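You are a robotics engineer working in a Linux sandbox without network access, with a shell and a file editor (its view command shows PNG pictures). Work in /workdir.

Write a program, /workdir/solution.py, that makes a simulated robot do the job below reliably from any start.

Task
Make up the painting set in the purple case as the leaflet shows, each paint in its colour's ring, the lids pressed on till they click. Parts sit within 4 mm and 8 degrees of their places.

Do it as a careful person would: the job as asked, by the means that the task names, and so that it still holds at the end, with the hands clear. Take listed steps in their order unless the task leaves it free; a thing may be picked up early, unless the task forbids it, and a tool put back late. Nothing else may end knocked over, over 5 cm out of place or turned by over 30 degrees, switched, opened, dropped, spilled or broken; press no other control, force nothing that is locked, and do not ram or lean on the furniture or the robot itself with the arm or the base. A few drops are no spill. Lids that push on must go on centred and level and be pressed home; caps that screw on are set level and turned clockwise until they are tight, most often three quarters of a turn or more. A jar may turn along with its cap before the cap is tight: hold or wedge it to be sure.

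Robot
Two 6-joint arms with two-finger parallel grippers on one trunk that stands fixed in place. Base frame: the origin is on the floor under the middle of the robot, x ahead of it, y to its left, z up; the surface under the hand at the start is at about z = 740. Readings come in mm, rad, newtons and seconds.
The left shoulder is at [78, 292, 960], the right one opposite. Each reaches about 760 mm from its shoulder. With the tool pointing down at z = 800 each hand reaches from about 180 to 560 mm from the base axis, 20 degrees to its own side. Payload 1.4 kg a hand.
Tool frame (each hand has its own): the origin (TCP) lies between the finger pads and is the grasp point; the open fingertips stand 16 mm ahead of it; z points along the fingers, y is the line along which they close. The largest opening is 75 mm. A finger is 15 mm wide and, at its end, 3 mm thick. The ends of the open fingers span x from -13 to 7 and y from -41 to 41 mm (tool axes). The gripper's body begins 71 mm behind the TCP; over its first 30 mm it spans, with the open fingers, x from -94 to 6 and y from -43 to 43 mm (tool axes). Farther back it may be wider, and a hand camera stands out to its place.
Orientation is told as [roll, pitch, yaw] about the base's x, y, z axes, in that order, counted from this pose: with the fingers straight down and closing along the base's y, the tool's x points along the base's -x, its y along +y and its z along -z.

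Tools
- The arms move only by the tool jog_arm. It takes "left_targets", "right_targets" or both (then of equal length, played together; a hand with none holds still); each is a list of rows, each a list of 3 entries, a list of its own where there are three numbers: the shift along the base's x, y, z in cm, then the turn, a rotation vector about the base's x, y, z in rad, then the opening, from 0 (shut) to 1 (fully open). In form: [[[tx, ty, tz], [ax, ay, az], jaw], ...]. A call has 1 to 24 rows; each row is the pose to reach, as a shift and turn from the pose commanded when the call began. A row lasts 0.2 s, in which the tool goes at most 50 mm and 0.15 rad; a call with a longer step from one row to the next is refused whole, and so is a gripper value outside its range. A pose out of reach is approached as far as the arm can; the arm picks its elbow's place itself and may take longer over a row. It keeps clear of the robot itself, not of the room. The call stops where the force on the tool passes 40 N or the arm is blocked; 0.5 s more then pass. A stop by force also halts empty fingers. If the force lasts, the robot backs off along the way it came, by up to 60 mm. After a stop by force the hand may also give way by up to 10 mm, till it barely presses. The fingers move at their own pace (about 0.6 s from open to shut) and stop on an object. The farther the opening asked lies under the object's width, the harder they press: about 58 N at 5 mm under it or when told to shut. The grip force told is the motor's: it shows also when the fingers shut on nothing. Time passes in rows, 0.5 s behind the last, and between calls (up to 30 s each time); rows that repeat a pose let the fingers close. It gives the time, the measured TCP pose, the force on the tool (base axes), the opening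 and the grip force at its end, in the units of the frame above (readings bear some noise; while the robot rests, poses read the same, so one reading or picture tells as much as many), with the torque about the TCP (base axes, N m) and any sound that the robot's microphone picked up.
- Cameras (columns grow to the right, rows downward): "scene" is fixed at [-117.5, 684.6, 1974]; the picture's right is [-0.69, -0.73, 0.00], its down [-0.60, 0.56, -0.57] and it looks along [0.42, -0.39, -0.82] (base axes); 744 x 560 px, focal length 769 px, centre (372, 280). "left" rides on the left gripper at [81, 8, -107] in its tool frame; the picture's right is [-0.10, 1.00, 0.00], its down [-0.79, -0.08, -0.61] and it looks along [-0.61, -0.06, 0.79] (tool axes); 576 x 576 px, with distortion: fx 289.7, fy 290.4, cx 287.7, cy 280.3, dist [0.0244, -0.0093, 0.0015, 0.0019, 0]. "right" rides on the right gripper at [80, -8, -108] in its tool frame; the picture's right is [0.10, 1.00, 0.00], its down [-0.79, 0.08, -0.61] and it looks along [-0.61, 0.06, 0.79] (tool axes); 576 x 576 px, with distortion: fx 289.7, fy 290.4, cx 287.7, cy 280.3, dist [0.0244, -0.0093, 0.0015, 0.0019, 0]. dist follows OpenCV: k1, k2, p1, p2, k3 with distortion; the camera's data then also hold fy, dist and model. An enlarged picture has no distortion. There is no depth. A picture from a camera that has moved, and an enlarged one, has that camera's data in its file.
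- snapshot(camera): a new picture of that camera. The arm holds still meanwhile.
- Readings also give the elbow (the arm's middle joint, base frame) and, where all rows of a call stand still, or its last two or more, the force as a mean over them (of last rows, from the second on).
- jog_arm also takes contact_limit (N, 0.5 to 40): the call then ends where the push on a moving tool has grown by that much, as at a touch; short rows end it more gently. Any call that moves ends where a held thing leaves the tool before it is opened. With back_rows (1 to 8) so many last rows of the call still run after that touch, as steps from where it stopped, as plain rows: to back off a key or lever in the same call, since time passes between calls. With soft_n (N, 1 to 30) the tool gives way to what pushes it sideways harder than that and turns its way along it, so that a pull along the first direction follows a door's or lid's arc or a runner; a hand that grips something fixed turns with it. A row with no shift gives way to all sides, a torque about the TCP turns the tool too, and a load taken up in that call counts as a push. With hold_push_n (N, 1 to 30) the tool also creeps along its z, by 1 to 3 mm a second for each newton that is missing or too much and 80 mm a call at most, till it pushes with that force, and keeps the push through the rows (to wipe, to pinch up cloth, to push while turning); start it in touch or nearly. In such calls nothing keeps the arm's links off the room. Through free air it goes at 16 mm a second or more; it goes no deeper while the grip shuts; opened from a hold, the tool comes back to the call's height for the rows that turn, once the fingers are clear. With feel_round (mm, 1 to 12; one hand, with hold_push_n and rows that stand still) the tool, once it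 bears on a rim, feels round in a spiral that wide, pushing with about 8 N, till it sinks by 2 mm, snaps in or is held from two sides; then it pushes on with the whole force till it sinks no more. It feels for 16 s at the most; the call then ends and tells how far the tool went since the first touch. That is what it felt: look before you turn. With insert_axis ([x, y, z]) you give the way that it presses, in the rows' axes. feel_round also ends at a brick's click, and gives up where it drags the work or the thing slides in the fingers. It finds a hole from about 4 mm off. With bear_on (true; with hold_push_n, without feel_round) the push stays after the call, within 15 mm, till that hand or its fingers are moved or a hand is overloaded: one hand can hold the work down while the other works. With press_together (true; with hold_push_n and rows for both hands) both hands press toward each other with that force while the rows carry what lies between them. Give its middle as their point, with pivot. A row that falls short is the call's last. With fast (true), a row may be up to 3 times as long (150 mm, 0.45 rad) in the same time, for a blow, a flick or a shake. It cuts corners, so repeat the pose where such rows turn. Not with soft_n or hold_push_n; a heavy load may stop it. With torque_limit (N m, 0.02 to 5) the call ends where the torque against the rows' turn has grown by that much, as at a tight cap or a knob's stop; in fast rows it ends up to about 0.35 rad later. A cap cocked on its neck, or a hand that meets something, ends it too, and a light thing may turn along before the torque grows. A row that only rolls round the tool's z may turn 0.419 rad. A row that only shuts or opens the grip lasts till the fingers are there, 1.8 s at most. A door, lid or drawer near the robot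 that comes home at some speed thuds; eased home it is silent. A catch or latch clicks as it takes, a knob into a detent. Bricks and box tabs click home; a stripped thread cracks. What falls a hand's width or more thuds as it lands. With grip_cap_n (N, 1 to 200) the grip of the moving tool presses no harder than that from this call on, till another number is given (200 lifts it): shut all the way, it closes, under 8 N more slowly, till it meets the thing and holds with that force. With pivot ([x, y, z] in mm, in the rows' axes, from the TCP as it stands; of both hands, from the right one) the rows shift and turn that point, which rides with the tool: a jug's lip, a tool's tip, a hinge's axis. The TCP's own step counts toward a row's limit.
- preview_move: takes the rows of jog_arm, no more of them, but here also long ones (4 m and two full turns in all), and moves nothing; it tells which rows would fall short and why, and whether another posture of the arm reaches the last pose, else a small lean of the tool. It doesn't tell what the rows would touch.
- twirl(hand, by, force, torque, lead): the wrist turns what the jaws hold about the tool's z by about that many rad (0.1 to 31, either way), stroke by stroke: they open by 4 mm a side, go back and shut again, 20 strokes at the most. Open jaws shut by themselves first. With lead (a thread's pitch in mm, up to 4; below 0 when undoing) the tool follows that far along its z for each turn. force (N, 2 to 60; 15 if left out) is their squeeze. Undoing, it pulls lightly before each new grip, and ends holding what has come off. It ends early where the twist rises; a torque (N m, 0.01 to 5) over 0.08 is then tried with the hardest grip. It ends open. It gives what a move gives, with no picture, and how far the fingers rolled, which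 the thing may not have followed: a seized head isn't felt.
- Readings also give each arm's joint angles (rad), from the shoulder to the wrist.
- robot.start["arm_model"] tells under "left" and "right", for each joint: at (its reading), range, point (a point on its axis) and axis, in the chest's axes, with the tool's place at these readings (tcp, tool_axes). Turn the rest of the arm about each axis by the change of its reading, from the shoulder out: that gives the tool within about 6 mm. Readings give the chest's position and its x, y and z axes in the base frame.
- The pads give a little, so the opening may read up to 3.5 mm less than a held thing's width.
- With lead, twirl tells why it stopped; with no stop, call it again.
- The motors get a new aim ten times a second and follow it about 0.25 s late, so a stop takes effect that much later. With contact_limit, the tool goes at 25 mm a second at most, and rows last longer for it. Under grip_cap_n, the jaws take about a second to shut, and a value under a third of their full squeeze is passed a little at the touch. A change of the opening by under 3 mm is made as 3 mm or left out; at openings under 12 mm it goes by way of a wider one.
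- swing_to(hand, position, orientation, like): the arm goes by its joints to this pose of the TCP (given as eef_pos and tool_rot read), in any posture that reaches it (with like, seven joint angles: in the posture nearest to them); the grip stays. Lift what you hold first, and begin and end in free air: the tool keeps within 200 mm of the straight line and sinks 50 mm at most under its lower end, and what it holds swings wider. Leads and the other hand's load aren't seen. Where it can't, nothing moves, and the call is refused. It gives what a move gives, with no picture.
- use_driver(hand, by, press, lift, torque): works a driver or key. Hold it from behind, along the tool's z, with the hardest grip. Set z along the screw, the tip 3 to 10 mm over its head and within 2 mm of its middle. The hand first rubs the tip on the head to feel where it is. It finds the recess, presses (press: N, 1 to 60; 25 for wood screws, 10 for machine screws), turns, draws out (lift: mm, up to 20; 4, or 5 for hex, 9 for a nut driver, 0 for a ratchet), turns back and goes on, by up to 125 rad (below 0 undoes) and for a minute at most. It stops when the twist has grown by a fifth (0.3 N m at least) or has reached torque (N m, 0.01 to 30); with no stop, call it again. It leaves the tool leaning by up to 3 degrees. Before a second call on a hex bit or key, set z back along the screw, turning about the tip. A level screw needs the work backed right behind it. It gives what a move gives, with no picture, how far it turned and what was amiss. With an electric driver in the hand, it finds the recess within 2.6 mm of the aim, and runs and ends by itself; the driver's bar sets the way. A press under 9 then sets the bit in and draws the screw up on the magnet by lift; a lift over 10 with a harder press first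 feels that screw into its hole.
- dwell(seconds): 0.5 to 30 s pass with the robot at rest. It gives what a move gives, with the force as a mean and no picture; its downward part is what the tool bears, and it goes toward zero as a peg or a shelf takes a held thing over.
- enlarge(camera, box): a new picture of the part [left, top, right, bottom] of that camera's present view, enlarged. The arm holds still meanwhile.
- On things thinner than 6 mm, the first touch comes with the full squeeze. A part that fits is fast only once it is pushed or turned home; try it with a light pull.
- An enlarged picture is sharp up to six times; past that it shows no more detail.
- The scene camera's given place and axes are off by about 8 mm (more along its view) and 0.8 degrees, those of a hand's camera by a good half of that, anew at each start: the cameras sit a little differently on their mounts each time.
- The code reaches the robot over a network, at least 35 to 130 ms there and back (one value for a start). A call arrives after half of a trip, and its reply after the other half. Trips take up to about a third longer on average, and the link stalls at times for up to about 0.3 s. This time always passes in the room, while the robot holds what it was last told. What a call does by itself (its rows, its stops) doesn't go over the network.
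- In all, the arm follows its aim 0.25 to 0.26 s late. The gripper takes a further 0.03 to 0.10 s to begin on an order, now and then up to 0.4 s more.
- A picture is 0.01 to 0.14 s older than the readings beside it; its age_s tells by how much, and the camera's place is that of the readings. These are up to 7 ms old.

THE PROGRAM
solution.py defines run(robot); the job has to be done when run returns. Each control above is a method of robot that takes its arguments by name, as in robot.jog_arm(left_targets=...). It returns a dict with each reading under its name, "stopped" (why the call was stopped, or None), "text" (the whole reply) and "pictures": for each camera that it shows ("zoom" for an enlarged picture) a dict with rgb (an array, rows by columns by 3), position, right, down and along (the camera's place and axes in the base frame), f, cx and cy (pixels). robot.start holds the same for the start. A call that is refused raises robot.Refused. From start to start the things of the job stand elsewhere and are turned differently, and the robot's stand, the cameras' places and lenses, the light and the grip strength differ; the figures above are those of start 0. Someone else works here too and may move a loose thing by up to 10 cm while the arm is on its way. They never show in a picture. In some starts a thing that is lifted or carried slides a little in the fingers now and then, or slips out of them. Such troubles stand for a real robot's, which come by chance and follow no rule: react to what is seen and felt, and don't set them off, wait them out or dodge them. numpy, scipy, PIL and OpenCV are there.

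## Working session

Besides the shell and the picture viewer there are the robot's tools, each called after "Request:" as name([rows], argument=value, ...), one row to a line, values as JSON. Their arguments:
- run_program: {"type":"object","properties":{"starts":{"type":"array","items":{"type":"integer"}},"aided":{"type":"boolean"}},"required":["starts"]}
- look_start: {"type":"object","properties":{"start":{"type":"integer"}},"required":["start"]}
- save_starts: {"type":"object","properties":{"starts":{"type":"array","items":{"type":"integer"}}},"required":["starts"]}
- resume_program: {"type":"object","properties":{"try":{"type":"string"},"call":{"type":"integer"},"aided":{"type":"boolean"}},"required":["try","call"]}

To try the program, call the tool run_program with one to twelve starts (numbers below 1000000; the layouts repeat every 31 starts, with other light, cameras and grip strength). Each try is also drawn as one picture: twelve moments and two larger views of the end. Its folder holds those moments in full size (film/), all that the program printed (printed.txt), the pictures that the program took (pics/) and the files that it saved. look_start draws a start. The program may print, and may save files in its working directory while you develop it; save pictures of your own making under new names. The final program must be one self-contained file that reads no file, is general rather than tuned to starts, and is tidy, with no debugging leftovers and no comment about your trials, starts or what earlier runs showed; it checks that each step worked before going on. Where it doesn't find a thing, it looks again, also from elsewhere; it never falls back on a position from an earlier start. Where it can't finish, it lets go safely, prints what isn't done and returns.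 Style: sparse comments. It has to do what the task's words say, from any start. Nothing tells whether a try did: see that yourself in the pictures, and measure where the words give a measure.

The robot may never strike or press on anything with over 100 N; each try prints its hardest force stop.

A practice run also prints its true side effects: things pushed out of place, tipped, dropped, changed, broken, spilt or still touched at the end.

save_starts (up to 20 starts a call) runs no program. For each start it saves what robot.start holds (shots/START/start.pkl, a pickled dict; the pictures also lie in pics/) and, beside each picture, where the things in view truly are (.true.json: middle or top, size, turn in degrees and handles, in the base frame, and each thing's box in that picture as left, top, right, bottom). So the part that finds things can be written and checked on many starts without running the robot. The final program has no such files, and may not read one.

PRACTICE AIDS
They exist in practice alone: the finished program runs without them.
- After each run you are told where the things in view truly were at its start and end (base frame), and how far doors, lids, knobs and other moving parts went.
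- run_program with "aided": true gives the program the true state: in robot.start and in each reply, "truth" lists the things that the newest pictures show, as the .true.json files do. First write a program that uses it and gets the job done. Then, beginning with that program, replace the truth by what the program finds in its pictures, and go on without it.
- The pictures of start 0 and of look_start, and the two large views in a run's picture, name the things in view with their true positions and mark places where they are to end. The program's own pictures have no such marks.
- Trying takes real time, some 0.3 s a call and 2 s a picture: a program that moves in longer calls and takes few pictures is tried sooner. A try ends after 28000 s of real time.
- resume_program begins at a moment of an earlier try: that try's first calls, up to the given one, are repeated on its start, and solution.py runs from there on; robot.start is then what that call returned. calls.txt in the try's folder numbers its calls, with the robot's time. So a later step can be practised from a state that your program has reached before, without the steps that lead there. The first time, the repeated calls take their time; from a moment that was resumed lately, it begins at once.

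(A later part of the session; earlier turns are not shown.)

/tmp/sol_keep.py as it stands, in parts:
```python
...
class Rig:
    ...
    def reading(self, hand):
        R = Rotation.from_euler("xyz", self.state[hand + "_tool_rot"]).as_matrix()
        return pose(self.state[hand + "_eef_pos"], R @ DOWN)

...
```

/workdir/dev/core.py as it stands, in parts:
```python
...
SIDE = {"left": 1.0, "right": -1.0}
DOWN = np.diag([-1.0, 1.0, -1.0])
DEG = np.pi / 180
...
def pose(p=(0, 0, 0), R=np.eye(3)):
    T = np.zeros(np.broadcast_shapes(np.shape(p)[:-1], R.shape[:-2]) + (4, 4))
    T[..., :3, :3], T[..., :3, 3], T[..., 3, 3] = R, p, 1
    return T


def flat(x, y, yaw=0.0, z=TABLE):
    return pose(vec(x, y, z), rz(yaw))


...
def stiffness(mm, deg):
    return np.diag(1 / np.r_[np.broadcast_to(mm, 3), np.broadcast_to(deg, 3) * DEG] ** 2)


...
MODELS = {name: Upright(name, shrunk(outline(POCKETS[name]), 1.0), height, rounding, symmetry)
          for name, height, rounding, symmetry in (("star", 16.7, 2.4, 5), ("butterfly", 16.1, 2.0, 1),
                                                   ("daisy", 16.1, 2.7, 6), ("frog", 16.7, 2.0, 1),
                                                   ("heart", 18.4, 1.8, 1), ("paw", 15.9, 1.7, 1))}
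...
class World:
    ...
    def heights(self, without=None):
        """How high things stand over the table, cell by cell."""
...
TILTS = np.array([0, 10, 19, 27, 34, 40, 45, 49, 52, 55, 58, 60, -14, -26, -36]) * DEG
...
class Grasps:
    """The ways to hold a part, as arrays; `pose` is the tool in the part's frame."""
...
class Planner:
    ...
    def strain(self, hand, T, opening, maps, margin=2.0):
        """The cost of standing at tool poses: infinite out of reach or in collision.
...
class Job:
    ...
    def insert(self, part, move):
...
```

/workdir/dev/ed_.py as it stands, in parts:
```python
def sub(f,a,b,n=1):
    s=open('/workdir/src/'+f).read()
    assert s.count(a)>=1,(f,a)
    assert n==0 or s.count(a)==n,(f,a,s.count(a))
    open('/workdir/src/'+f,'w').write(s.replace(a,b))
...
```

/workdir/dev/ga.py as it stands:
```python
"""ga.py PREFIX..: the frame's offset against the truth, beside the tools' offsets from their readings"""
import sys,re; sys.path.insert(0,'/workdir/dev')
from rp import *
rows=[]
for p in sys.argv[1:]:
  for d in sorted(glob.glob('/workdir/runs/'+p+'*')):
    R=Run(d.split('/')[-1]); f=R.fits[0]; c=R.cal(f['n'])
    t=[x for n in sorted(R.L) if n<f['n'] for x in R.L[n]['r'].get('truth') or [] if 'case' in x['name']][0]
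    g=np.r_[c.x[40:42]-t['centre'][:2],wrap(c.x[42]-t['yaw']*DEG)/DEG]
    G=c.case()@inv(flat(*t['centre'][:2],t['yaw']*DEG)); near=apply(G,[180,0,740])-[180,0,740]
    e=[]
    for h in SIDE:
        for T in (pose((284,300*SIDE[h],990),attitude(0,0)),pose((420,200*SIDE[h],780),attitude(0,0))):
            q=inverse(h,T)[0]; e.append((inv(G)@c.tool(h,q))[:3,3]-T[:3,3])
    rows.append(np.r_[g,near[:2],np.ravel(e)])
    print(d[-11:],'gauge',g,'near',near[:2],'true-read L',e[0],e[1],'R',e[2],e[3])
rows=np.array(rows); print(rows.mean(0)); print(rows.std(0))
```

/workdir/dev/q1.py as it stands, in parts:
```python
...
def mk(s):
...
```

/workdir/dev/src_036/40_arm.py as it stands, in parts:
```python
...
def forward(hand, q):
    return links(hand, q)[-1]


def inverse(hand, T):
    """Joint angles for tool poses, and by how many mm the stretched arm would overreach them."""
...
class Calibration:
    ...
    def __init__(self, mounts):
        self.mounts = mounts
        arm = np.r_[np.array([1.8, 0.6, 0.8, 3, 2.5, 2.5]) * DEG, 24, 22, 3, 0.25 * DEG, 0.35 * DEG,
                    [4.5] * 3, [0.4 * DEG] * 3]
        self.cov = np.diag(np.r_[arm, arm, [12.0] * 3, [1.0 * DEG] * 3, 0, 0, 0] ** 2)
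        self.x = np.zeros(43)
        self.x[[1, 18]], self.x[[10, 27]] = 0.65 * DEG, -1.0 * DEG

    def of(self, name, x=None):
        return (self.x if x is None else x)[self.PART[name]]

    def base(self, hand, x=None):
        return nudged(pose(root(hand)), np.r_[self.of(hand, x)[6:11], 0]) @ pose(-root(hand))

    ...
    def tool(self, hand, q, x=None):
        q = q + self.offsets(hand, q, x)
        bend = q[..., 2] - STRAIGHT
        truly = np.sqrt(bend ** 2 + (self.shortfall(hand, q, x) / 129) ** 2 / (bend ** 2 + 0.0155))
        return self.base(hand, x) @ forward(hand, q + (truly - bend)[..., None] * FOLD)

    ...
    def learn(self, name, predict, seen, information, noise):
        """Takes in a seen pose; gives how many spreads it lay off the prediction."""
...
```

```bash
cd /workdir && cat src/30_case.py src/36_parts.py
```

```text
# The case in its own frame: x along the row of rings, y toward it, z from the table.
FLOOR, FOAM, RING, RIM = 8.0, 16.0, 16.3, 17.6
FIGURES = {"star": (-68, 3), "butterfly": (0, 3), "daisy": (68, 3),
           "frog": (-68, -61), "heart": (0, -61), "paw": (68, -61)}
PAINTS = {"red": (-112, 68), "yellow": (-56, 68), "green": (0, 68), "blue": (56, 68), "pink": (112, 68)}
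SLOTS = {"slot 1": (-128, -28), "slot 2": (128, -28)}
COLOURS = {"red": (205, 50, 45), "yellow": (225, 185, 40), "green": (60, 155, 75), "blue": (60, 125, 195),
           "pink": (235, 130, 155), "wood": (170, 130, 75), "foam": (100, 55, 125), "handle": (210, 65, 85), "white": (200, 200, 200)}
TINT = {k: chroma(np.log(np.add(c, 10.0))) for k, c in COLOURS.items()}


def slot_outline():
    a = np.linspace(0, np.pi / 2, 5)
    quarter = np.r_[np.c_[15 + 6 * np.cos(a), 11 + 6 * np.sin(a)], [[5.75, 17], [5.75, 63.7]]]
    half = np.r_[quarter, quarter[::-1] * [-1, 1]]
    return np.r_[half, -half]


class CaseModel:
    GRID = 0.25

    def __init__(self):
        self.holes = {k: outline(POCKETS[k]) + c for k, c in FIGURES.items()}
        self.holes.update({k: slot_outline() + c for k, c in SLOTS.items()})
        self.holes.update({k: circle(15.7) + c for k, c in PAINTS.items()})
        cut = np.zeros((int(216 / self.GRID), int(328 / self.GRID)), np.uint8)
        for P in self.holes.values():
            cv2.fillPoly(cut, [np.round(self.cell(P) * 16).astype(np.int32)], 1, shift=4)
        self.inside = cv2.distanceTransform(cut, cv2.DIST_L2, 5) * self.GRID
        self.lips = {k: (resample(P, 2.5), outward(resample(P, 2.5))) for k, P in self.holes.items()}

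    def cell(self, P):
        return (P[..., :2] + [164, 108]) / self.GRID - 0.5

    def depth_in_hole(self, P):
        return sample(self.inside, self.cell(P).reshape(-1, P.shape[-2], 2)).reshape(P.shape[:-1])

    def purple(self, P, eye):
        """Whether the foam is what shows at the points P of its top, seen from eye."""
        below = P + (P - eye) * (FOAM - FLOOR) / (eye[2] - FOAM)
        ok = (abs(P[..., :2]) < [154, 98]).all(-1)
        ok &= (self.depth_in_hole(P) == 0) | (self.depth_in_hole(below) == 0)
        for c in PAINTS.values():
            ok &= abs(norm(P[..., :2] - c) - 19) > 3
        return ok

    def edges(self, eye, filled):
        """The foam's borders that show from eye: points, directions into the foam, colours beyond."""
        parts = [(lifted(circle(22, 40) + c, RING), circle(1, 40), k) for k, c in PAINTS.items()]
        for axis, half, length in ((0, 154, 98), (1, 98, 154)):
            for sign in (-1, 1):
                P = np.zeros((length // 2, 2))
                P[:, axis], P[:, 1 - axis] = sign * half, np.linspace(4 - length, length - 4, len(P))
                N = np.zeros_like(P)
                N[:, axis] = -sign
                parts.append((lifted(P, RIM if eye[axis] * sign > half else FOAM), N, "wood"))
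        for name, (P, N) in self.lips.items():
            if name in filled or name in PAINTS:
                continue
            far = ((P - eye[:2]) * N).sum(1) > 0
            z = np.where(far, FLOOR, FOAM)
            other = lifted(P, z) + (lifted(P, z) - eye) * ((FOAM + FLOOR - 2 * z) / (z - eye[2]))[:, None]
            ok = self.depth_in_hole(other - lifted(N, 0)) > 1
            parts.append((lifted(P, z)[ok], N[ok], "wood"))
        return (np.concatenate([p[0] for p in parts]), lifted(np.concatenate([p[1] for p in parts]), 0),
                np.concatenate([np.tile(TINT[p[2]], (len(p[0]), 1)) for p in parts]))


CASE = CaseModel()


def align_case_roughly(view, cam, prior):
    """Brings the camera's pose in the case's frame near by matching blurred maps of purple."""
    seen = np.clip((purpleness(view.log) - 0.12) / 0.16, 0, 1).astype(np.float32)
    first = cam
    X, Y = np.meshgrid(np.arange(-210, 211, 3.0), np.arange(-156, 157, 3.0))
    P = np.stack([X, Y, np.full_like(X, FOAM)], -1)
    for blur in (7, 7, 7, 4, 4, 4, 4, 2.5, 2.5, 2.5, 1.5, 1.5):
        u = view.project(cam, P)
        ok = view.shows(u).astype(np.float32)
        if ok.sum() < 300:
            break
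        cover = cv2.GaussianBlur(ok, (0, 0), blur) + 1e-3
        have, want = [cv2.GaussianBlur(m * ok, (0, 0), blur) / cover
                      for m in (sample(seen, u), CASE.purple(P, cam[:3, 3]).astype(np.float32))]
        gy, gx = np.gradient((have + want) / 2, 3.0)
        use = (ok > 0) & (cover > 0.5)
        d = P[use] - cam[:3, 3]
        g = np.c_[gx[use], gy[use], -(gx[use] * d[:, 0] + gy[use] * d[:, 1]) / d[:, 2]]
        x = robust_step(np.c_[g, np.cross(d, g)], (have - want)[use], prior * blur ** 2,
                        between(cam, first), 0.2)[0]
        cam = nudged(cam, x)
    return cam


def align_case(view, cam, prior, filled=(), reaches=(9, 6, 4, 3), start=None):
    """Fits the camera's pose in the case's frame to the foam's borders.

    Gives the pose, its information matrix, and the count and share of the border points that agree."""
    first, H, good, share = cam, np.zeros((6, 6)), 0, 0.0
    cam = cam if start is None else start
    for reach in reaches:
        P, N, beyond = CASE.edges(cam[:3, 3], filled)
        u, n = view.normals(cam, P, np.cross(UP, N), N)
        shown = view.shows(u) & view.shows(u + 3 * n) & view.shows(u - 3 * n)
        if shown.sum() < 20:
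            return cam, H, 0, 0.0
        P, u, n, beyond = P[shown], u[shown], n[shown], beyond[shown]
        change = unit(TINT["foam"] - beyond)
        offset, strength, before, behind = scan(view, u, n, reach, lambda c: (c * change[:, None]).sum(2))
        ok = (strength > 0.1) & (purpleness(behind) > 0.08)
        ok &= (unit(chroma(before)) * unit(beyond)).sum(1) > 0.3
        if ok.sum() < 20:
            return cam, H, 0, 0.0
        g = view.slopes(cam, P[ok], n[ok])
        x, H, r = robust_step(-np.c_[g, np.cross(P[ok] - cam[:3, 3], g)], offset[ok], prior,
                              between(cam, first), max(0.6, reach / 5))
        cam = nudged(cam, x)
        good = int((abs(r) < 1).sum())
        share = good / shown.sum()
    return cam, H / 4, good, share


def find_case(view, cam):
    """Searches the whole table; gives the case's pose or None."""
    logs, shown, P = view.plan_view(cam, TABLE + FOAM, (0, -700), (1000, 700), 5.0)
    seen = np.where(shown, np.where(purpleness(logs) > 0.2, 1, -1), 0).astype(np.float32)
    grid = vec(*np.meshgrid(np.arange(-210, 211, 5.0), np.arange(-210, 211, 5.0)), FOAM)
    guesses = []
    for yaw in np.arange(0, 360, 6) * DEG:
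        Q = grid @ rz(yaw)
        template = np.where(CASE.purple(Q, np.array([0, 0, 1e6])), 1, -0.3 * (abs(Q[..., :2]) < [180, 124]).all(-1))
        score = cv2.filter2D(seen, -1, template.astype(np.float32), borderType=cv2.BORDER_CONSTANT)
        guesses.append((score.max(), *P.reshape(-1, 3)[score.argmax(), :2], yaw))
    best, most = None, 0
    for _, x, y, yaw in sorted(guesses, reverse=True)[:2]:
        for case in (flat(x, y, yaw), flat(x, y, yaw + np.pi)):
            eye = align_case_roughly(view, inv(case) @ cam, stiffness(40, 3))
            eye, _, good, share = align_case(view, eye, stiffness(15, 1), reaches=(4, 3, 2))
            if good > max(most, 100) and share > 0.35:
                middle = view.ground(cam, view.project(eye, np.array([[0, 0, FOAM], [100, 0, FOAM]])), TABLE + FOAM)
                best, most = flat(*middle[0, :2], np.arctan2(*(middle[1] - middle[0])[1::-1])), good
    return best


class Upright:
    """A part with upright walls, in its own frame: z from its foot, turned as it lies in the case."""
    GRID = 0.25

    def __init__(self, name, rim, height, rounding, symmetry, colour="white"):
        self.name, self.height, self.rounding, self.symmetry, self.colour = name, height, rounding, symmetry, colour
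        self.spin = 0 if symmetry else 2
        self.rim = resample(rim, 1.5)
        self.out = outward(self.rim)
        self.radius = norm(self.rim).max()
        self.layers = [("wall", lifted(self.rim, z)) for z in np.linspace(0, height - rounding / 2, 7)]
        self.layers.append(("white", self.layers[-1][1]))
        inside = np.zeros((320, 320), np.uint8)
        cv2.fillPoly(inside, [np.round((rim / self.GRID + 159.5) * 16).astype(np.int32)], 1, shift=4)
        self.depth = cv2.distanceTransform(inside, cv2.DIST_L2, 5) * self.GRID

    def blocks(self, P, eye):
        """Whether the lines of sight through the points P pass through the part."""
        z = np.linspace(0.1, self.height - 0.1, 40)
        d = P - eye
        d[:, 2] = np.minimum(d[:, 2], -0.05 * norm(d[:, :2]))
        xy = P[:, None, :2] + d[:, None, :2] * ((z - P[:, 2:]) / d[:, 2:])[..., None]
        inset = self.rounding - np.sqrt(self.rounding ** 2 - np.maximum(z - self.height + self.rounding, 0) ** 2)
        return (sample(self.depth, xy / self.GRID + 159.5) > inset + 0.3).any(1)

    def edges(self, eye):
        """The outline as seen from eye: points, tangents, inward directions and the colours inside."""
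        N = lifted(self.out, 0)
        along, r = np.cross(UP, N), self.rounding
        centre = lifted(self.rim, self.height - r) - r * N
        ray = unit(centre - eye)
        away = (ray * N).sum(1)
        top = unit(N * abs(ray[:, 2:]) + UP * abs(away)[:, None])
        near = away < 0
        P = np.where(near[:, None], lifted(self.rim, 0), centre + r * top)
        N = np.where(near[:, None], unit(N - UP), top)
        grazing = np.flatnonzero(near != np.roll(near, 1))
        for z in np.arange(2, self.height - r, 1.5):
            P = np.r_[P, lifted(self.rim[grazing], z)]
            N, along = np.r_[N, lifted(self.out[grazing], 0)], np.r_[along, np.tile(UP, (len(grazing), 1))]
        free = ~self.blocks(P + 0.6 * N, eye)
        return P[free], along[free], -N[free], np.zeros((free.sum(), 3))

    def creases(self, eye):
        return self.edges(eye)[:2]


class Pot(Upright):
    LABEL, NECK, MOUTH, PAINT = 0.9, 21.0, 13.33, 27.7

    def __init__(self, colour):
        super().__init__(colour, circle(15, 96), 30.0, 1.6, 0, colour)
        hue = "red" if colour == "pink" else colour
        self.layers = [(hue if z < self.NECK else "wall", lifted(self.rim, z)) for z in (0, 7, 14, 20, 21, 25, 30)]
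        self.layers += [("white", lifted(self.rim, 30)), (hue, lifted(circle(12.8), 29.3))]

    def edges(self, eye):
        P, along, inward, tints = super().edges(eye)
        P[:, 2] = np.maximum(P[:, 2], self.LABEL)
        tints[P[:, 2] < self.NECK] = TINT[self.colour]
        N = lifted(circle(1, 56), 0)
        facing = (N * unit(eye * [1, 1, 0])).sum(1)
        band = (facing > 0.3) & (norm(eye[:2]) > 0.2 * eye[2])
        mouth = N * self.MOUTH + UP * np.where(facing > 0, 30, self.PAINT)[:, None]
        steep = eye[2] - 30 > np.where(facing > 0, 0.1, 0.6) * norm(eye[:2])
        more = np.r_[(N * 15 + UP * self.NECK)[band], mouth[steep]]
        around = np.cross(UP, unit(more * [1, 1, 0]))
        into = np.where(more[:, 2:] == self.NECK, -UP, np.cross(UP, around))
        return (np.r_[P, more], np.r_[along, around], np.r_[inward, into],
                np.r_[tints, np.tile(TINT[self.colour], (len(more), 1))])

    def creases(self, eye):
        P, along = turned_lines(eye, 15, (self.LABEL, self.NECK, 29), ((14.1, 30), (self.MOUTH, 30)))
        paint = lifted(circle(self.MOUTH, 72), self.PAINT)
        paint = paint[norm((paint + (eye - paint) * (30 - self.PAINT) / max(eye[2] - self.PAINT, 1))[:, :2]) < self.MOUTH - 0.5]
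        return np.r_[P, paint], np.r_[along, unit(np.cross(UP, paint))]


class Lid(Upright):
    def __init__(self):
        super().__init__("lid", circle(17.5, 96), 11.7, 1.3, 0)


def turned_lines(eye, radius, levels, on_top):
    """The lines on a round part that show from eye, as points and tangents."""
    N = lifted(circle(1, 72), 0)
    near = N[N @ unit(eye * [1, 1, 0]) > 0.35]
    rings = [near * radius + z * UP for z in levels] + [N * r + z * UP for r, z in on_top if eye[2] > z + 8]
    P = np.concatenate(rings)
    turn_off = np.arccos(min(radius / norm(eye[:2]), 1))
    z = np.arange(levels[0] + 1, levels[-1], 1.0)
    sides = np.concatenate([radius * rz(a) @ unit(eye * [1, 1, 0]) + z[:, None] * UP for a in (turn_off, -turn_off)])
    return np.r_[P, sides], np.r_[unit(np.cross(UP, P)), np.tile(UP, (len(sides), 1))]


class Brush:
    """Lies along y with its bristles ahead."""
    name, symmetry, spin, height, radius = "brush", 1, 1, 10.0, 63.0
    END, FERRULE, BRISTLES, TIP, BLUNT = -62.5, 25.0, 43.0, 62.5, 3.7
    AXIS = np.array([0.0, 1.0, 0.0])

    def __init__(self):
        self.rim = resample(np.array([[5, self.END], [5, self.TIP], [-5, self.TIP], [-5, self.END]]), 2.5)
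        self.out = outward(self.rim)
        spans = (("red", self.END, self.FERRULE), ("grey", self.FERRULE, self.BRISTLES), ("tan", self.BRISTLES, 60))
        self.layers = [(hue, np.array([[w, a, z], [w, b, z], [-w, b, z], [-w, a, z]]))
                       for w, z in ((3.5, 1.5), (5, 5), (3.5, 8.5)) for hue, a, b in spans]

    def ring(self, eye, y, radius, side):
        """The half of a ring round the brush that faces eye, or with side -1 the other: points and tangents."""
        N = np.insert(circle(1, 40), 1, 0, axis=1)
        N = N[side * N @ unit((eye - [0, 0, 5]) * [1, 0, 1]) > 0.4]
        return radius * N + [0, y, 5], np.cross(N, self.AXIS)

    def edges(self, eye):
        y = np.arange(self.END + 3, self.FERRULE - 1, 2.0)
        centre = vec(0, np.r_[y, y], 5)
        N = unit(np.cross(centre - eye, self.AXIS)) * np.repeat([1, -1], len(y))[:, None]
        collar, end = self.ring(eye, self.FERRULE, 5, 1), self.ring(eye, self.END, self.BLUNT, np.sign(eye[1] - self.END))
        P, along = np.r_[centre + 5 * N, collar[0], end[0]], np.r_[np.tile(self.AXIS, (len(N), 1)), collar[1], end[1]]
        inward = np.r_[-N, np.tile(-self.AXIS, (len(collar[0]), 1)), np.tile(self.AXIS, (len(end[0]), 1))]
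        return P, along, inward, np.tile(TINT["handle"], (len(P), 1))

    def creases(self, eye):
        return [np.r_[a, b] for a, b in zip(self.edges(eye), self.ring(eye, self.BRISTLES, 5, 1))]

    def head_shows(self, view, cam, T):
        """How much the ferrule and the bristles stand out from what lies beside them; middling where hidden."""
        centre = apply(T, vec(0, np.arange(self.FERRULE + 3, self.TIP - 6), 5))
        aside = 8 * unit(np.cross(centre - cam[:3, 3], T[:3, 1]))
        u = view.project(cam, np.array([centre, centre + aside, centre - aside]))
        logs = sample(view.log, u)
        return np.where(view.shows(u).all(0), norm(logs[1:] - logs[0]).min(0).clip(0, 0.4), 0.15).mean()

    def right_way_round(self, view, cam, T):
        other = T @ flat(0, self.END + self.FERRULE, np.pi, 0)
        return other if self.head_shows(view, cam, other) > self.head_shows(view, cam, T) + 0.05 else T


class Sunk:
    """A part of which only what stands above a level shows."""

    def __init__(self, model, depth):
        self.whole, self.depth, self.name, self.spin, self.height = model, depth, model.name, model.spin, model.height

    def edges(self, eye):
        return self.above(self.whole.edges(eye))

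    def creases(self, eye):
        return self.above(self.whole.creases(eye))

    def above(self, lines):
        return [a[lines[0][:, 2] > self.depth] for a in lines]


def shrunk(P, by):
    P = resample(P, 0.5)
    Q = P - by * outward(P)
    return Q[norm(Q[:, None] - P).min(1) > by - 0.03]


MODELS = {name: Upright(name, shrunk(outline(POCKETS[name]), 1.0), height, rounding, symmetry)
          for name, height, rounding, symmetry in (("star", 16.7, 2.4, 5), ("butterfly", 16.1, 2.0, 1),
                                                   ("daisy", 16.1, 2.7, 6), ("frog", 16.7, 2.0, 1),
                                                   ("heart", 18.4, 1.8, 1), ("paw", 15.9, 1.7, 1))}
MODELS.update({colour: Pot(colour) for colour in PAINTS})
MODELS.update(lid=Lid(), brush=Brush())


def off_white(logs, white):
    d = logs - white
    return np.hypot(greenness(d), 0.25 * (d[..., 0] - d[..., 2]))


def hue_maps(logs, white):
    """For each hue, from -1 to 1, how much the pixels look like it."""
    c, light = chroma(logs - white), (logs - white).mean(-1)
    plain = (0.085 - off_white(logs, white)) / 0.04
    maps = {"white": np.minimum(plain, (light + 0.95) / 0.15), "grey": plain + 0.5,
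            "tan": np.minimum((c[..., 0] - c[..., 2] - 0.12) / 0.1, (c[..., 0] - c[..., 1] + 0.02) / 0.03)}
    maps["wall"] = np.maximum(maps["white"], np.minimum(maps["tan"], (0.6 - c[..., 0] + c[..., 2]) / 0.1).clip(-1, 0.5))
    for hue, tint, least in (("red", "handle", 0.2), ("yellow", "yellow", 0.6), ("green", "green", 0.33),
                             ("blue", "blue", 0.3)):
        amount = c @ unit(TINT[tint])
        maps[hue] = np.minimum((amount - least) / 0.08, (amount / (norm(c) + 1e-6) - 0.82) / 0.06)
    return {hue: m.clip(-1, 1).astype(np.float32) for hue, m in maps.items()}


def match(view, cam, spot, choices, span):
    """Slides silhouettes over the picture round a spot. Gives (score, model, pose), the best first."""
    middle = np.r_[spot[:2], spot[2] + 8]
    centre, scale = view.project(cam, middle), view.f / max((middle - cam[:3, 3]) @ cam[:3, 2], 30)
    half = int(max(model.radius for model, _ in choices) * 1.25 + 14)
    steps = np.arange(-half - span, half + span + 1)
    u = centre + scale * vec(*np.meshgrid(steps, steps))
    shown = view.shows(u)
    maps = {hue: m * shown for hue, m in hue_maps(sample(view.log, u), view.white).items()}
    found = []
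    for model, yaw in choices:
        T = flat(*spot[:2], yaw, spot[2])
        hues = sorted({hue for hue, _ in model.layers})
        drawn = np.zeros((2 * half + 1, 2 * half + 1), np.uint8)
        for hue, P in model.layers:
            corners = ((view.project(cam, apply(T, P)) - centre) / scale + half).clip(-999, 999)
            cv2.fillPoly(drawn, [np.round(corners * 8).astype(np.int32)], hues.index(hue) + 1, shift=3)
        score = sum(cv2.matchTemplate(maps[hue], (drawn == i + 1).astype(np.float32), cv2.TM_CCORR)
                    for i, hue in enumerate(hues))
        _, best, _, at = cv2.minMaxLoc(score)
        T[:2, 3] = view.ground(cam, centre + scale * (np.array(at) - span), middle[2])[:2]
        found.append((best, model, T))
    return sorted(found, key=lambda f: -f[0])


class Fit:
    """A part's pose fitted to its edges in a picture, with the share of the visible edge that agrees."""

    def __init__(self, view, cam, model, guess, prior, reaches=(4, 2.5, 1.5, 1), start=None):
        self.model, self.pose = model, guess if start is None else start
        self.share, self.shown, self.crisp = 0.0, 0.0, 0.0
        self.points = np.zeros((0, 2))  # dev
        scale = view.f / max((guess[:3, 3] - cam[:3, 3]) @ cam[:3, 2], 30)
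        axis = np.r_[0, 0, 0, guess[:3, model.spin]] * bool(model.spin)
        self.guess, self.prior, self.unspun = guess, prior, 1e6 * np.outer(axis, axis)
        prior = prior + self.unspun
        for reach in reaches:
            eye = inv(self.pose) @ cam
            P, along, inward, tints = model.edges(eye[:3, 3])
            u, n = view.normals(eye, P, along, inward)
            shown = view.shows(u) & view.shows(u - 3 * n)
            if shown.sum() < 12:
                self.share = 0.0
                return
            P, u, n, tints = apply(self.pose, P[shown]), u[shown], n[shown], tints[shown]
            pixels = max(round(reach * scale), 3)
            offset, strength, _, _ = scan(view, u, n, pixels, lambda c: self.likeness(c, tints, view.white))
            ok = (strength > 0.025) & view.shows(u + (offset[:, None] - 2) * n)
            g = view.slopes(cam, P[ok], n[ok])
            x, _, r = robust_step(np.c_[g, np.cross(P[ok] - self.pose[:3, 3], g)], offset[ok], prior,
                                  between(self.pose, guess), max(0.6, 0.25 * scale, pixels / 5))
            self.pose = nudged(self.pose, x)
            self.share = np.exp(-0.5 * (r / max(0.8, 0.45 * scale)) ** 2).sum() / len(u)
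            self.shown = shown.mean()
            self.points = u[ok] + offset[ok, None] * n[ok]  # dev

    def sharpen(self, view, cam, prior=None):
        """Moves the pose onto the sharpest lines nearby, trying several distances from the camera.

        The height of a figure's top is fitted too, as its relief shows in the outline."""
        prior = np.pad((self.prior if prior is None else prior) + self.unspun, (0, 1))
        prior[6, 6], x = 1.5 if self.model.name in FIGURES else 1e4, np.zeros(7)
        for ranges in ((0, -1.5, 1.5, -3, 3, -5, 5), (0,)):
            eye, middle = inv(self.pose) @ cam, apply(self.pose, UP * self.model.height / 2)
            scale = view.f / ((middle - cam[:3, 3]) @ cam[:3, 2])
            P, along = self.model.creases(eye[:3, 3])
            u, n = view.normals(eye, P, along, along)
            shown = view.shows(u)
            if shown.sum() < 12:
                return self
            top, P, u, n = P[shown, 2] > self.model.height / 2, apply(self.pose, P[shown]), u[shown], n[shown]
            offsets, weights = ridges(view, u, n, max(1.1 * scale, 3))
            g = view.slopes(cam, P, n)
            J = np.c_[g, np.cross(P - self.pose[:3, 3], g), top * (g @ self.pose[:3, 2])]
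            pull, tries, taller = np.r_[between(self.pose, self.guess), 0], [], x[6]
            for further in ranges:
                x = np.r_[further * unit(middle - cam[:3, 3]), 0, 0, 0, taller]
                for spread in np.maximum(scale * np.array([0.22, 0.15, 0.1, 0.07, 0.07, 0.07]), 0.5):
                    near = weights * np.exp(-0.5 * ((offsets - (J @ x)[:, None]) / spread) ** 2)
                    w = near / (near.sum(1, keepdims=True) + 0.15) / (2 * spread) ** 2
                    x = np.linalg.solve(J.T @ (J * w.sum(1)[:, None]) + prior, J.T @ (w * offsets).sum(1) + prior @ pull)
                tries.append((np.log1p(near.sum(1) / 0.15).sum() / 4 - 0.5 * (x - pull) @ prior @ (x - pull), x))
            x = max(tries, key=lambda t: t[0])[1]
            self.pose = nudged(self.pose, x[:6])
            self.crisp = (weights * np.exp(-0.5 * ((offsets - (J @ x)[:, None]) / max(0.2 * scale, 0.7)) ** 2)).max(1).mean()
        return self

    @staticmethod
    def likeness(logs, tints, white):
        pale = 0.3 * np.minimum((logs - white).mean(-1) + 0.7, 0) - np.minimum(off_white(logs, white), 0.3)
        coloured = 0.4 * ((logs - white) * unit(tints)[:, None]).sum(-1)
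        return np.where(tints.any(1)[:, None], coloured, pale)


LYING = stiffness([15, 15, 3], [1.5, 1.5, 15])
ASKEW = stiffness([15, 15, 4], [9, 9, 15])
FAR_OFF = stiffness([15, 15, 0.1], [0.5, 0.5, 15])


def paint_of(view, cam, T):
    """Tells red from pink by the deepest colour, as glare pales the paint."""
    side = 15 * unit((cam[:3, 3] - T[:3, 3]) * [1, 1, 0])
    depth = 0
    for P in (lifted(circle(7, 12), 28), np.array([rz(a) @ side + z * UP for a in (-0.5, 0, 0.5) for z in (8, 12, 16)])):
        u = view.project(cam, T[:3, 3] + P)
        logs = sample(view.log, u[None])[0]
        depth = max(depth, np.median((logs[:, 0] - logs[:, 1]) * view.shows(u)))
    return "red" if depth > 0.92 else "pink"


def best_fit(view, cam, spot, choices, span, prior, tries=4):
    view = view.about(cam, spot, 70)
    fits, found = [], match(view, cam, spot, choices, span)
    for score, model, T in found:
        if score < max(60, 0.7 * found[0][0]) or len(fits) == tries:
            break
        period = 2 * np.pi / max(model.symmetry, 1)
        if not any(f.model is model and abs(wrap(yaw_of(f.pose) - yaw_of(T), period)) < 16 * DEG for f in fits):
            fits.append(Fit(view, cam, model, T, prior))
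            fits[-1].merit = fits[-1].share + 0.5 * score / found[0][0]
    best = max(fits, key=lambda f: f.merit, default=None)
    if best is None or best.share < 0.6 or best.shown < 0.5:
        return None
    if best.model.name in ("red", "pink"):
        best.model = MODELS[paint_of(view, cam, best.pose)]
    if best.model.name == "brush":
        best.pose = best.model.right_way_round(view, cam, best.pose)
    return best


def turns_of(model):
    period = 360 / model.symmetry if model.symmetry else 1
    return [(model, a * DEG) for a in np.arange(0, period, 12)]


UPRIGHTS = [c for name, model in MODELS.items() if name not in ("pink", "brush") for c in turns_of(model)]


def detect(view, cam, low, high, skip, fit_at):
    """All the parts that show between two corners of the table, but for spots that `skip` turns down."""
    step = 2.0
    logs, shown, P = view.plan_view(cam, TABLE + 14, low, high, step)
    maps = {hue: np.where(shown, m, -1).astype(np.float32) for hue, m in hue_maps(logs, view.white).items()}
    reach = norm(vec(*np.mgrid[-30:31, -30:31])) * step
    disc, ring = [m.astype(np.float32) / m.sum() for m in (reach <= 11, abs(reach - 52) < 8)]
    thing = cv2.filter2D(np.max([maps[hue] for hue in ("white", "red", "yellow", "green", "blue")], 0), -1, disc)
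    bare = shown & (table_green(logs) | (logs.mean(-1) < view.light - 0.8))
    thing[cv2.filter2D(bare.astype(np.float32), -1, ring) < 0.25 * cv2.filter2D(shown.astype(np.float32), -1, ring)] = -1
    thing = cv2.GaussianBlur(thing, (0, 0), 3)
    fits = []
    for _ in range(40):
        i = np.unravel_index(thing.argmax(), thing.shape)
        if thing[i] < 0.25:
            break
        fit = None if skip(P[i]) else fit_at(view, P[i][:2], UPRIGHTS, 16)
        thing[norm(P - P[i]) < 22] = -1
        if fit and not any(norm(f.pose[:2, 3] - fit.pose[:2, 3]) < 20 for f in fits):
            fits.append(fit)
            thing[norm(P[..., :2] - fit.pose[:2, 3]) < fit.model.radius + 6] = -1
    count, labels = cv2.connectedComponents((maps["red"] > 0).astype(np.uint8))
    for label in range(1, count):
        points = P[labels == label]
        if 80 < len(points) < 600 and not skip(points.mean(0)):
            middle, (w, h), angle = cv2.minAreaRect(points[:, :2].astype(np.float32))
            if max(w, h) > 50 and min(w, h) < 35:
                yaw = angle * DEG + (w > h) * np.pi / 2
                fits.append(fit_at(view, np.array(middle), [(MODELS["brush"], yaw + a) for a in (0, np.pi)], 35))
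    return [f for f in fits if f]
```

```bash
cd /workdir && python3 dev/ga.py 037 030 2>&1 | tail -30
```

```text
037_start24 gauge [ 0.1  2.5 -0.5] near [-1.4  4.7] true-read L [-1.2 -0.6  0.5] [-0.2  4.1  0.8] R [ 5.6 -1.6  0.1] [4.2 1.6 0.1]
037_start39 gauge [-1.9  1.7  0. ] near [-1.9  1.5] true-read L [-2.   1.6  0.1] [0.8 0.9 0.3] R [ 0.4 -0.4  0.1] [1.8 1.6 0.3]
037_start43 gauge [-3.3 -0.1 -0.1] near [-3.3  0.2] true-read L [ 0.5 -1.  -0.1] [1.8 0.  0.4] R [ 0.6 -0.9 -0.5] [ 2.5 -5.   1.5]
037_start52 gauge [2.1 1.3 0.1] near [2.1 0.7] true-read L [-3.   1.2  0.5] [-0.6  1.2  0.1] R [-2.  -2.2  1. ] [0.  0.2 1. ]
037_start57 gauge [-7.8  1.3  0.2] near [-8.1  0.6] true-read L [-0.5  2.6  0.3] [2.  2.5 1.2] R [1.6 0.2 0.8] [ 1.7 -0.2  1.9]
037_start59 gauge [-8.5 -4.  -0.2] near [-8.8 -3.4] true-read L [0.5 0.9 0.3] [-0.2  2.3  0.3] R [-6.9  2.7 -0.8] [-4.  -2.2  1.3]
037_start62 gauge [-1.6  2.2 -0.2] near [-1.9  3.4] true-read L [-1.   1.5  0.7] [-0.8 -1.2 -0.1] R [-0.4 -0.3  1. ] [ 0.7 -3.4  0.6]
037_start67 gauge [-1.7  6.8  0. ] near [-1.7  6.5] true-read L [0.  1.  0.3] [0.5 3.3 0.7] R [1.2 1.1 0.3] [ 0.8 -0.3  0.5]
037_start69 gauge [-7.9 -1.7 -0. ] near [-7.9 -1.6] true-read L [0.3 0.6 0.7] [0.5 4.8 0.1] R [ 1.4 -1.6  0.1] [ 0.8 -4.4  0.2]
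037_start72 gauge [ 6.  -2.7 -0.6] near [5.  1.1] true-read L [-2.  -2.2 -0.9] [ 0.7 -5.3 -1. ] R [ 6.2 -3.   0.5] [ 5.6 -2.7  1.1]
037_start75 gauge [2.5 3.3 0.2] near [2.8 2.3] true-read L [-1.2  1.1  0.8] [-0.2  0.7  0.5] R [ 0.2 -0.9 -0.1] [ 0.4 -0.2  0.1]
037_start78 gauge [-3.   3.7 -0.1] near [-2.9  4.4] true-read L [-1.5 -0.4  0.5] [-0.7  1.2  0.4] R [ 1.9 -1.1  0.6] [ 1.2 -2.   0.4]
030_start11 gauge [0.2 0.4 0.5] near [ 1.3 -2.2] true-read L [1.  2.6 0.9] [-0.   0.1  1.4] R [-4.1  2.2  0.9] [-3.7 -2.5  1.2]
030_start24 gauge [ 0.1  2.6 -0.5] near [-1.2  4.7] true-read L [-1.3 -0.7  0.3] [-0.   3.9  0.9] R [ 5.5 -1.6  0.1] [4.2 1.5 0.1]
030_start29 gauge [-0.1  2.8  0.7] near [1.4 0.2] true-read L [0.9 0.7 0.4] [2.  4.4 1.3] R [-0.8  0.7  1.1] [ 0.1  1.6 -0.4]
030_start30 gauge [-2.7  5.6 -0.6] near [-3.3  7.5] true-read L [-2.9  0.5  1.4] [-1.2  2.1  1.1] R [ 1.7 -2.4  0.6] [ 2.3 -0.1  0.4]
030_start32 gauge [-0.7  6.8  0.3] near [-0.5  5.3] true-read L [-2.2 -1.4  0.5] [0.2 2.6 0.8] R [ 0.  -0.8 -1.3] [ 1.7 -1.9  0. ]
030_start33 gauge [0.  8.8 0.4] near [-0.1  6.5] true-read L [1.7 1.7 0.2] [1.5 1.2 0.3] R [ 0.5  2.8 -0.5] [ 1.1 -1.2  0.2]
030_start39 gauge [-1.8  1.7  0. ] near [-1.8  1.5] true-read L [-2.2  1.6  0.2] [0.5 1.  0.1] R [ 0.4 -0.4  0.3] [1.8 1.4 0.4]
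030_start41 gauge [ 8.3  1.8 -0.6] near [7.2 5.7] true-read L [-0.6 -0.6 -0.2] [ 0.9 -4.6 -0.4] R [ 4.7 -2.3 -0.6] [ 4.6 -2.5  0.5]
030_start43 gauge [-3.3  0.  -0.1] near [-3.3  0.3] true-read L [ 0.3 -1.  -0. ] [1.6 0.1 0.3] R [ 0.8 -0.9 -0.5] [ 2.5 -4.9  1.4]
030_start52 gauge [2.  1.2 0.1] near [2.  0.7] true-read L [-3.   1.3  0.5] [-0.6  1.3  0.1] R [-2.2 -2.1  1. ] [-0.2  0.1  1.1]
030_start57 gauge [-7.7  1.3  0.2] near [-8.   0.6] true-read L [-0.4  2.8  0.4] [1.9 2.6 1.1] R [1.8 0.2 0.7] [ 1.8 -0.1  2. ]
030_start59 gauge [-8.  -3.4 -0.2] near [-8.4 -2.8] true-read L [0.5 1.  0.3] [-0.2  2.2  0.1] R [-6.4 -1.2  2. ] [-5.1 -5.4  2.4]
[-1.6  1.8 -0.  -1.8  2.  -0.8  0.6  0.4  0.4  1.3  0.4  0.5 -0.6  0.3  1.1 -1.3  0.7]
[4.2 3.1 0.3 4.2 3.  1.3 1.3 0.4 0.9 2.4 0.6 3.2 1.5 0.7 2.5 2.2 0.7]
```

```bash
cd /workdir && cp -r src dev/src_037 && cd dev && python3 - <<'E'
from ed_ import *
sub('40_arm.py','''        self.x[[1, 18]], self.x[[10, 27]] = 0.65 * DEG, -1.0 * DEG
''','''        self.x[[1, 18]], self.x[[10, 27]] = 0.65 * DEG, -1.0 * DEG
        # The errors are large, but together they leave the tool's place within a few mm of its reading.
        for hand in SIDE:
            q = inverse(hand, pose((300, 280 * SIDE[hand], 950), DOWN))[0]
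            self.learn(hand, lambda x: self.tool(hand, q, x), forward(hand, q), stiffness([2.5, 2.5, 100], 90),
                       stiffness(0.1, 1))
''')
E
cd .. && python3 dev/build.py && cat > dev/nf.py <<'E'
"""feasibility of taking near parts"""
import sys; sys.path.insert(0,'dev')
from q1 import *
W=mk(0); P=Planner(W); print(W.cal.x[:17].round(3))
Z=np.zeros_like(W.heights()); maps=(Z,Z,Z)
for name in sys.argv[1:]:
    m=MODELS[name]; g=Grasps(m); print(name)
    for y in (0,48,90,135,200,250,300,350,394,450):
        row=[]
        for x in (165,175,180,185,190,195,200,210,230):
            cs=[]
            for yaw in ((0,) if not m.symmetry else np.arange(0,360/m.symmetry,15)):
                T=flat(x,y,yaw*DEG)@g.pose
                c=np.array([P.strain(h,T,g.opening,maps)+g.cost for h in SIDE]); i=np.unravel_index(c.argmin(),c.shape)
                cs.append((c.min(),TILTS[g.tilt[i[1]]]/DEG,'lr'[i[0]],(g.heading[i[1]]*10+yaw+180)%360-180))
            c=max(cs); row.append(f"{c[0]:4.1f}/{c[1]:3.0f}{c[2]}{c[3]:4.0f}" if np.isfinite(c[0]) else f"   inf {sum(np.isinf(k[0]) for k in cs):2d}/{len(cs):2d} "[:13])
        print(f'{y:4d}',' | '.join(row))
E
python3 dev/nf.py lid red daisy butterfly
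```

```text
[ 0.    0.01 -0.    0.   -0.    0.    0.   -0.04 -0.   -0.   -0.02  0.    0.    0.    0.    0.    0.  ]
lid
   0    inf  1/ 1  |    inf  1/ 1  |    inf  1/ 1  |  2.5/-36r   0 |  2.5/-36l  20 |  2.1/-26l  20 |  2.1/-26l  20 |  1.6/ 45l-150 |  0.0/  0l -50
  48    inf  1/ 1  |    inf  1/ 1  |    inf  1/ 1  |  2.5/-36r   0 |  2.5/-36l  20 |  2.1/-26l  20 |  2.1/-26l  20 |  1.2/ 45r 150 |  0.0/  0l -50
  90    inf  1/ 1  |    inf  1/ 1  |    inf  1/ 1  |  3.2/-36r   0 |  2.5/-36l  20 |  2.1/-26l  20 |  2.1/-26l  20 |  1.2/ 45r 150 |  0.0/  0l -50
 135    inf  1/ 1  |    inf  1/ 1  |    inf  1/ 1  |    inf  1/ 1  |  2.5/ 52r 160 |  1.8/ 49r 160 |  1.9/ 49r 160 |  1.2/ 45r 150 |  0.0/  0l -50
 200    inf  1/ 1  |    inf  1/ 1  |    inf  1/ 1  |    inf  1/ 1  |  2.5/-36l  20 |  2.1/-26l  20 |  2.1/-26l  20 |  1.2/ 45r 150 |  0.0/  0l -50
 250    inf  1/ 1  |    inf  1/ 1  |    inf  1/ 1  |    inf  1/ 1  |  2.5/-36l  20 |  2.1/-26l  20 |  2.1/-26l  20 |  1.7/ 49r 140 |  0.0/  0l -40
 300    inf  1/ 1  |    inf  1/ 1  |    inf  1/ 1  |    inf  1/ 1  |  2.5/-36l  20 |  2.1/-26l  20 |  2.1/-26l  20 |  2.0/-14l -30 |  0.8/ 40r 100
 350    inf  1/ 1  |    inf  1/ 1  |    inf  1/ 1  |    inf  1/ 1  |  2.5/-36l  20 |  2.1/-26l  20 |  2.1/-26l  20 |  2.0/-14l -30 |  1.7/ 49r  90
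 394    inf  1/ 1  |    inf  1/ 1  |    inf  1/ 1  |    inf  1/ 1  |  2.5/-36l  20 |  2.1/-26l  20 |  2.1/-26l  20 |  2.0/-14l -30 |  0.0/  0l  50
 450  2.5/-36l  60 |  2.1/-26l  20 |  2.0/-14l  10 |  2.0/-14l   0 |  0.0/  0l   0 |  0.0/  0l   0 |  0.0/  0l   0 |  0.0/  0l -20 |  0.0/  0l -50
red
   0    inf  1/ 1  |    inf  1/ 1  |    inf  1/ 1  |    inf  1/ 1  |  2.5/-36l   0 |  2.1/-26l   0 |  2.1/-26l   0 |  1.6/ 45l-150 |  0.0/  0r  60
  48    inf  1/ 1  |    inf  1/ 1  |    inf  1/ 1  |    inf  1/ 1  |  2.5/-36l   0 |  2.1/-26l   0 |  1.7/ 49r 150 |  1.2/ 45r 150 |  0.0/  0r  60
  90    inf  1/ 1  |    inf  1/ 1  |    inf  1/ 1  |    inf  1/ 1  |  2.5/-36l   0 |  2.1/-26l   0 |  1.6/ 45r 160 |  0.9/ 40r 160 |  0.0/  0l  60
 135    inf  1/ 1  |    inf  1/ 1  |    inf  1/ 1  |    inf  1/ 1  |  1.7/ 49r 160 |  1.8/ 49r 160 |  1.2/ 45r 160 |  0.8/ 40r 160 |  0.0/  0l  60
 200    inf  1/ 1  |    inf  1/ 1  |    inf  1/ 1  |    inf  1/ 1  |  2.5/-36l   0 |  2.1/-26l   0 |  1.7/ 49r 150 |  1.2/ 45r 150 |  0.0/  0l -60
 250    inf  1/ 1  |    inf  1/ 1  |    inf  1/ 1  |    inf  1/ 1  |  2.5/-36l   0 |  2.1/-26l   0 |  2.1/-26l   0 |  1.3/ 45r 140 |  0.0/  0l -40
 300    inf  1/ 1  |    inf  1/ 1  |    inf  1/ 1  |    inf  1/ 1  |  2.5/-36l   0 |  2.1/-26l   0 |  2.1/-26l   0 |  1.7/ 49r 120 |  0.8/ 40r 100
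 350    inf  1/ 1  |    inf  1/ 1  |    inf  1/ 1  |    inf  1/ 1  |  2.5/-36l   0 |  2.1/-26l   0 |  2.1/-26l   0 |  2.0/-14l -30 |  0.0/  0l  50
 394    inf  1/ 1  |    inf  1/ 1  |    inf  1/ 1  |    inf  1/ 1  |  2.5/-36l   0 |  2.1/-26l   0 |  2.1/-26l   0 |  2.0/-14l -30 |  0.0/  0l  60
 450  2.5/-36l  60 |  2.1/-26l  20 |  2.0/-14l  10 |  2.0/-14l   0 |  0.0/  0l   0 |  0.0/  0l   0 |  0.0/  0l   0 |  0.0/  0l   0 |  0.0/  0l   0
daisy
   0    inf  4/ 4  |    inf  4/ 4  |    inf  4/ 4  |    inf  4/ 4  |  2.5/-36r -15 |  2.1/-26l  30 |  2.1/-26l  45 |  2.0/-14l  45 |  0.0/  0l -60
  48    inf  4/ 4  |    inf  4/ 4  |    inf  4/ 4  |    inf  4/ 4  |  2.5/-36l  30 |  2.1/-26l  30 |  2.1/-26l  45 |  2.0/-14l  45 |  0.0/  0l -60
  90    inf  4/ 4  |    inf  4/ 4  |    inf  4/ 4  |    inf  3/ 4  |  2.5/-36l  30 |  2.1/-26l  30 |  2.1/-26l  45 |  2.0/-14l -45 |  0.0/  0l -60
 135    inf  4/ 4  |    inf  4/ 4  |    inf  4/ 4  |    inf  3/ 4  |  2.5/-36l  30 |  2.1/-26l  30 |  2.1/-26l  45 |  1.3/ 40r 165 |  0.0/  0l -60
 200    inf  4/ 4  |    inf  4/ 4  |    inf  4/ 4  |    inf  3/ 4  |  2.5/-36l  30 |  2.1/-26l  30 |  2.1/-26l  45 |  2.0/-14l  45 |  0.0/  0l -60
 250    inf  4/ 4  |    inf  4/ 4  |    inf  4/ 4  |    inf  4/ 4  |  2.5/-36l  30 |  2.1/-26l  30 |  2.1/-26l  45 |  2.1/-14l -30 |  0.2/ 27r  90
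 300    inf  4/ 4  |    inf  4/ 4  |    inf  4/ 4  |    inf  4/ 4  |  2.5/-36l  30 |  2.1/-26l  30 |  2.1/-26l  45 |  2.1/-14l -30 |  0.8/ 40r 105
 350    inf  4/ 4  |    inf  4/ 4  |    inf  4/ 4  |    inf  4/ 4  |  2.5/-36l  15 |  2.1/-26l  30 |  2.1/-26l  30 |  2.1/-14l -30 |  2.0/-14l  45
 394    inf  4/ 4  |    inf  4/ 4  |    inf  4/ 4  |    inf  4/ 4  |  2.5/-36l  15 |  2.1/-26l  30 |  2.1/-26l  45 |  2.1/-14l -30 |  0.0/  0l  75
 450  3.1/-36l  55 |  2.5/-36l  60 |  2.5/-36l  30 |  2.1/-26l  15 |  0.7/  0l  -5 |  0.7/  0l  -5 |  0.1/  0l   0 |  0.0/  0l  75 |  0.0/  0l 105
butterfly
   0    inf 24/24  |    inf 24/24  |    inf 11/24  |    inf  3/24  |  3.4/-26r -25 |  3.2/-36l  10 |  3.2/-36l  10 |  2.5/ 40l-155 |  0.5/ 34r 145
  48    inf 24/24  |    inf 24/24  |    inf 11/24  |    inf  3/24  |  3.4/-26l   5 |  3.2/-36l  10 |  3.2/-36l  10 |  2.6/-26l -55 |  0.5/ 34r 145
  90    inf 24/24  |    inf 24/24  |    inf 11/24  |    inf  3/24  |  3.4/-26l   5 |  3.2/-36l  10 |  3.2/-36l  10 |  2.6/-26l -55 |  0.5/ 34r 145
 135    inf 24/24  |    inf 24/24  |    inf 12/24  |    inf  3/24  |  3.4/-26l   5 |  3.2/-36l  10 |  3.2/-36l  10 |  2.5/ 49r 155 |  0.5/ 34r 145
 200    inf 24/24  |    inf 24/24  |    inf 12/24  |    inf  3/24  |  3.4/-26l   5 |  3.2/-36l  10 |  3.2/-36l  10 |  2.4/-14l -40 |  0.9/  0l -55
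 250    inf 24/24  |    inf 24/24  |    inf 12/24  |    inf  3/24  |  3.4/-26l   5 |  3.2/-36l  10 |  3.2/-36l  10 |  2.6/-26l -55 |  1.4/ 40r 115
 300    inf 24/24  |    inf 24/24  |    inf 11/24  |    inf  3/24  |  3.4/-26l   5 |  3.2/-36l  10 |  3.2/-36l  10 |  2.6/-26l -55 |  2.0/ 45r 110
 350    inf 24/24  |    inf 24/24  |    inf 11/24  |    inf  3/24  |  3.4/-26l   5 |  3.2/-36l  10 |  3.2/-36l  10 |  2.6/-26l -55 |  2.4/-14l -20
 394    inf 24/24  |    inf 24/24  |    inf 11/24  |    inf  3/24  |  3.4/-26l   5 |  3.2/-36l  10 |  3.2/-36l  10 |  2.6/-26l -55 |  0.8/  0l  95
 450  3.8/-36l  65 |  3.4/-26l  35 |  3.2/-36l  40 |  3.2/-36l  40 |  2.6/-36l  70 |  2.4/-14l -25 |  2.4/-14l -35 |  0.8/  0l   5 |  0.4/  0l 100
```

```bash
cd /workdir && cat dev/build.py dev/x_peek.py dev/rec.py; cat dev/mont.py
```

```text
"""core.py: for offline use; solution.py: the dev build, or the final one with `final`."""
import glob,sys,re
text=''.join(open(f).read() for f in sorted(glob.glob('/workdir/src/*.py')))
head,tail=[open(f'/workdir/dev/{n}.py').read() for n in ('head','tail')]
open('/workdir/dev/core.py','w').write(head+text)
if 'final' in sys.argv:
    open('/workdir/solution.py','w').write(''.join(l for l in text.splitlines(True) if not l.rstrip().endswith('# dev')))
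else:
    extra=open(sys.argv[1]).read() if len(sys.argv)>1 else ''
    open('/workdir/solution.py','w').write(head+text+'\n'+extra+'\n'+tail)
import numpy as np, pickle
def run(robot):
    st=robot.start
    h=min(('left','right'),key=lambda h:st[h+'_eef_pos'][2])
    a=robot.enlarge(camera=h,box=[190,170,390,370])['pictures']['zoom']; b=robot.enlarge(camera=h,box=[0,0,576,576])['pictures']['zoom']
    pickle.dump((h,a,b),open('peek.pkl','wb'))
"""Wraps the robot: logs every call and picture for offline study."""
import pickle,time,numpy as np,cv2
class Rec:
    def __init__(s,robot): s.robot=robot; s.start=robot.start; s.Refused=robot.Refused; s.log=[]; s.n=0; s.f=open('log.pkl','wb')
    def note(s,**k): pickle.dump(dict(k,n=s.n),s.f); s.f.flush()
    def __getattr__(s,name):
        def call(**kw):
            t=time.time(); r=getattr(s.robot,name)(**kw); s.n+=1
            out={k:v for k,v in r.items() if k!='pictures'}
            out['pictures']={k:dict(p,rgb=cv2.imencode('.png',p['rgb'])[1]) for k,p in r.get('pictures',{}).items()}
            s.note(call=name,kw=kw,r=out,dt=time.time()-t); return r
        return call
def load(path):
    out=[]; f=open(path if path.endswith('pkl') else path+'/log.pkl','rb')
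    while True:
        try: out.append(pickle.load(f))
        except Exception: return out
def pic(l):
    p=l['r']['pictures']['zoom']; return dict(p,rgb=cv2.imdecode(p['rgb'],1))
def tail(r):
    return ' | '.join(l for l in r['text'].split('\n') if not l.startswith(('stops so','clock','left_','right_','chest','left joints','right joints')))
import sys
from PIL import Image, ImageDraw
def mont(fs,out='/tmp/m.png',cols=3,h=None):
    ims=[Image.open(f).convert('RGB') if isinstance(f,str) else Image.fromarray(f) for f in fs]
    if h: ims=[i.resize((int(i.width*h/i.height),h),Image.LANCZOS) for i in ims]
    W=max(i.width for i in ims);H=max(i.height for i in ims)
    im=Image.new('RGB',(W*min(cols,len(ims)),H*((len(ims)+cols-1)//cols)))
    for k,i in enumerate(ims):
        if isinstance(fs[k],str): ImageDraw.Draw(i).text((3,3),fs[k].split('/')[-1],fill=(255,255,0))
        im.paste(i,((k%cols)*W,(k//cols)*H))
    im.save(out)
if __name__=='__main__':
    mont(sys.argv[3:],cols=int(sys.argv[1]),h=int(sys.argv[2]) or None)
```

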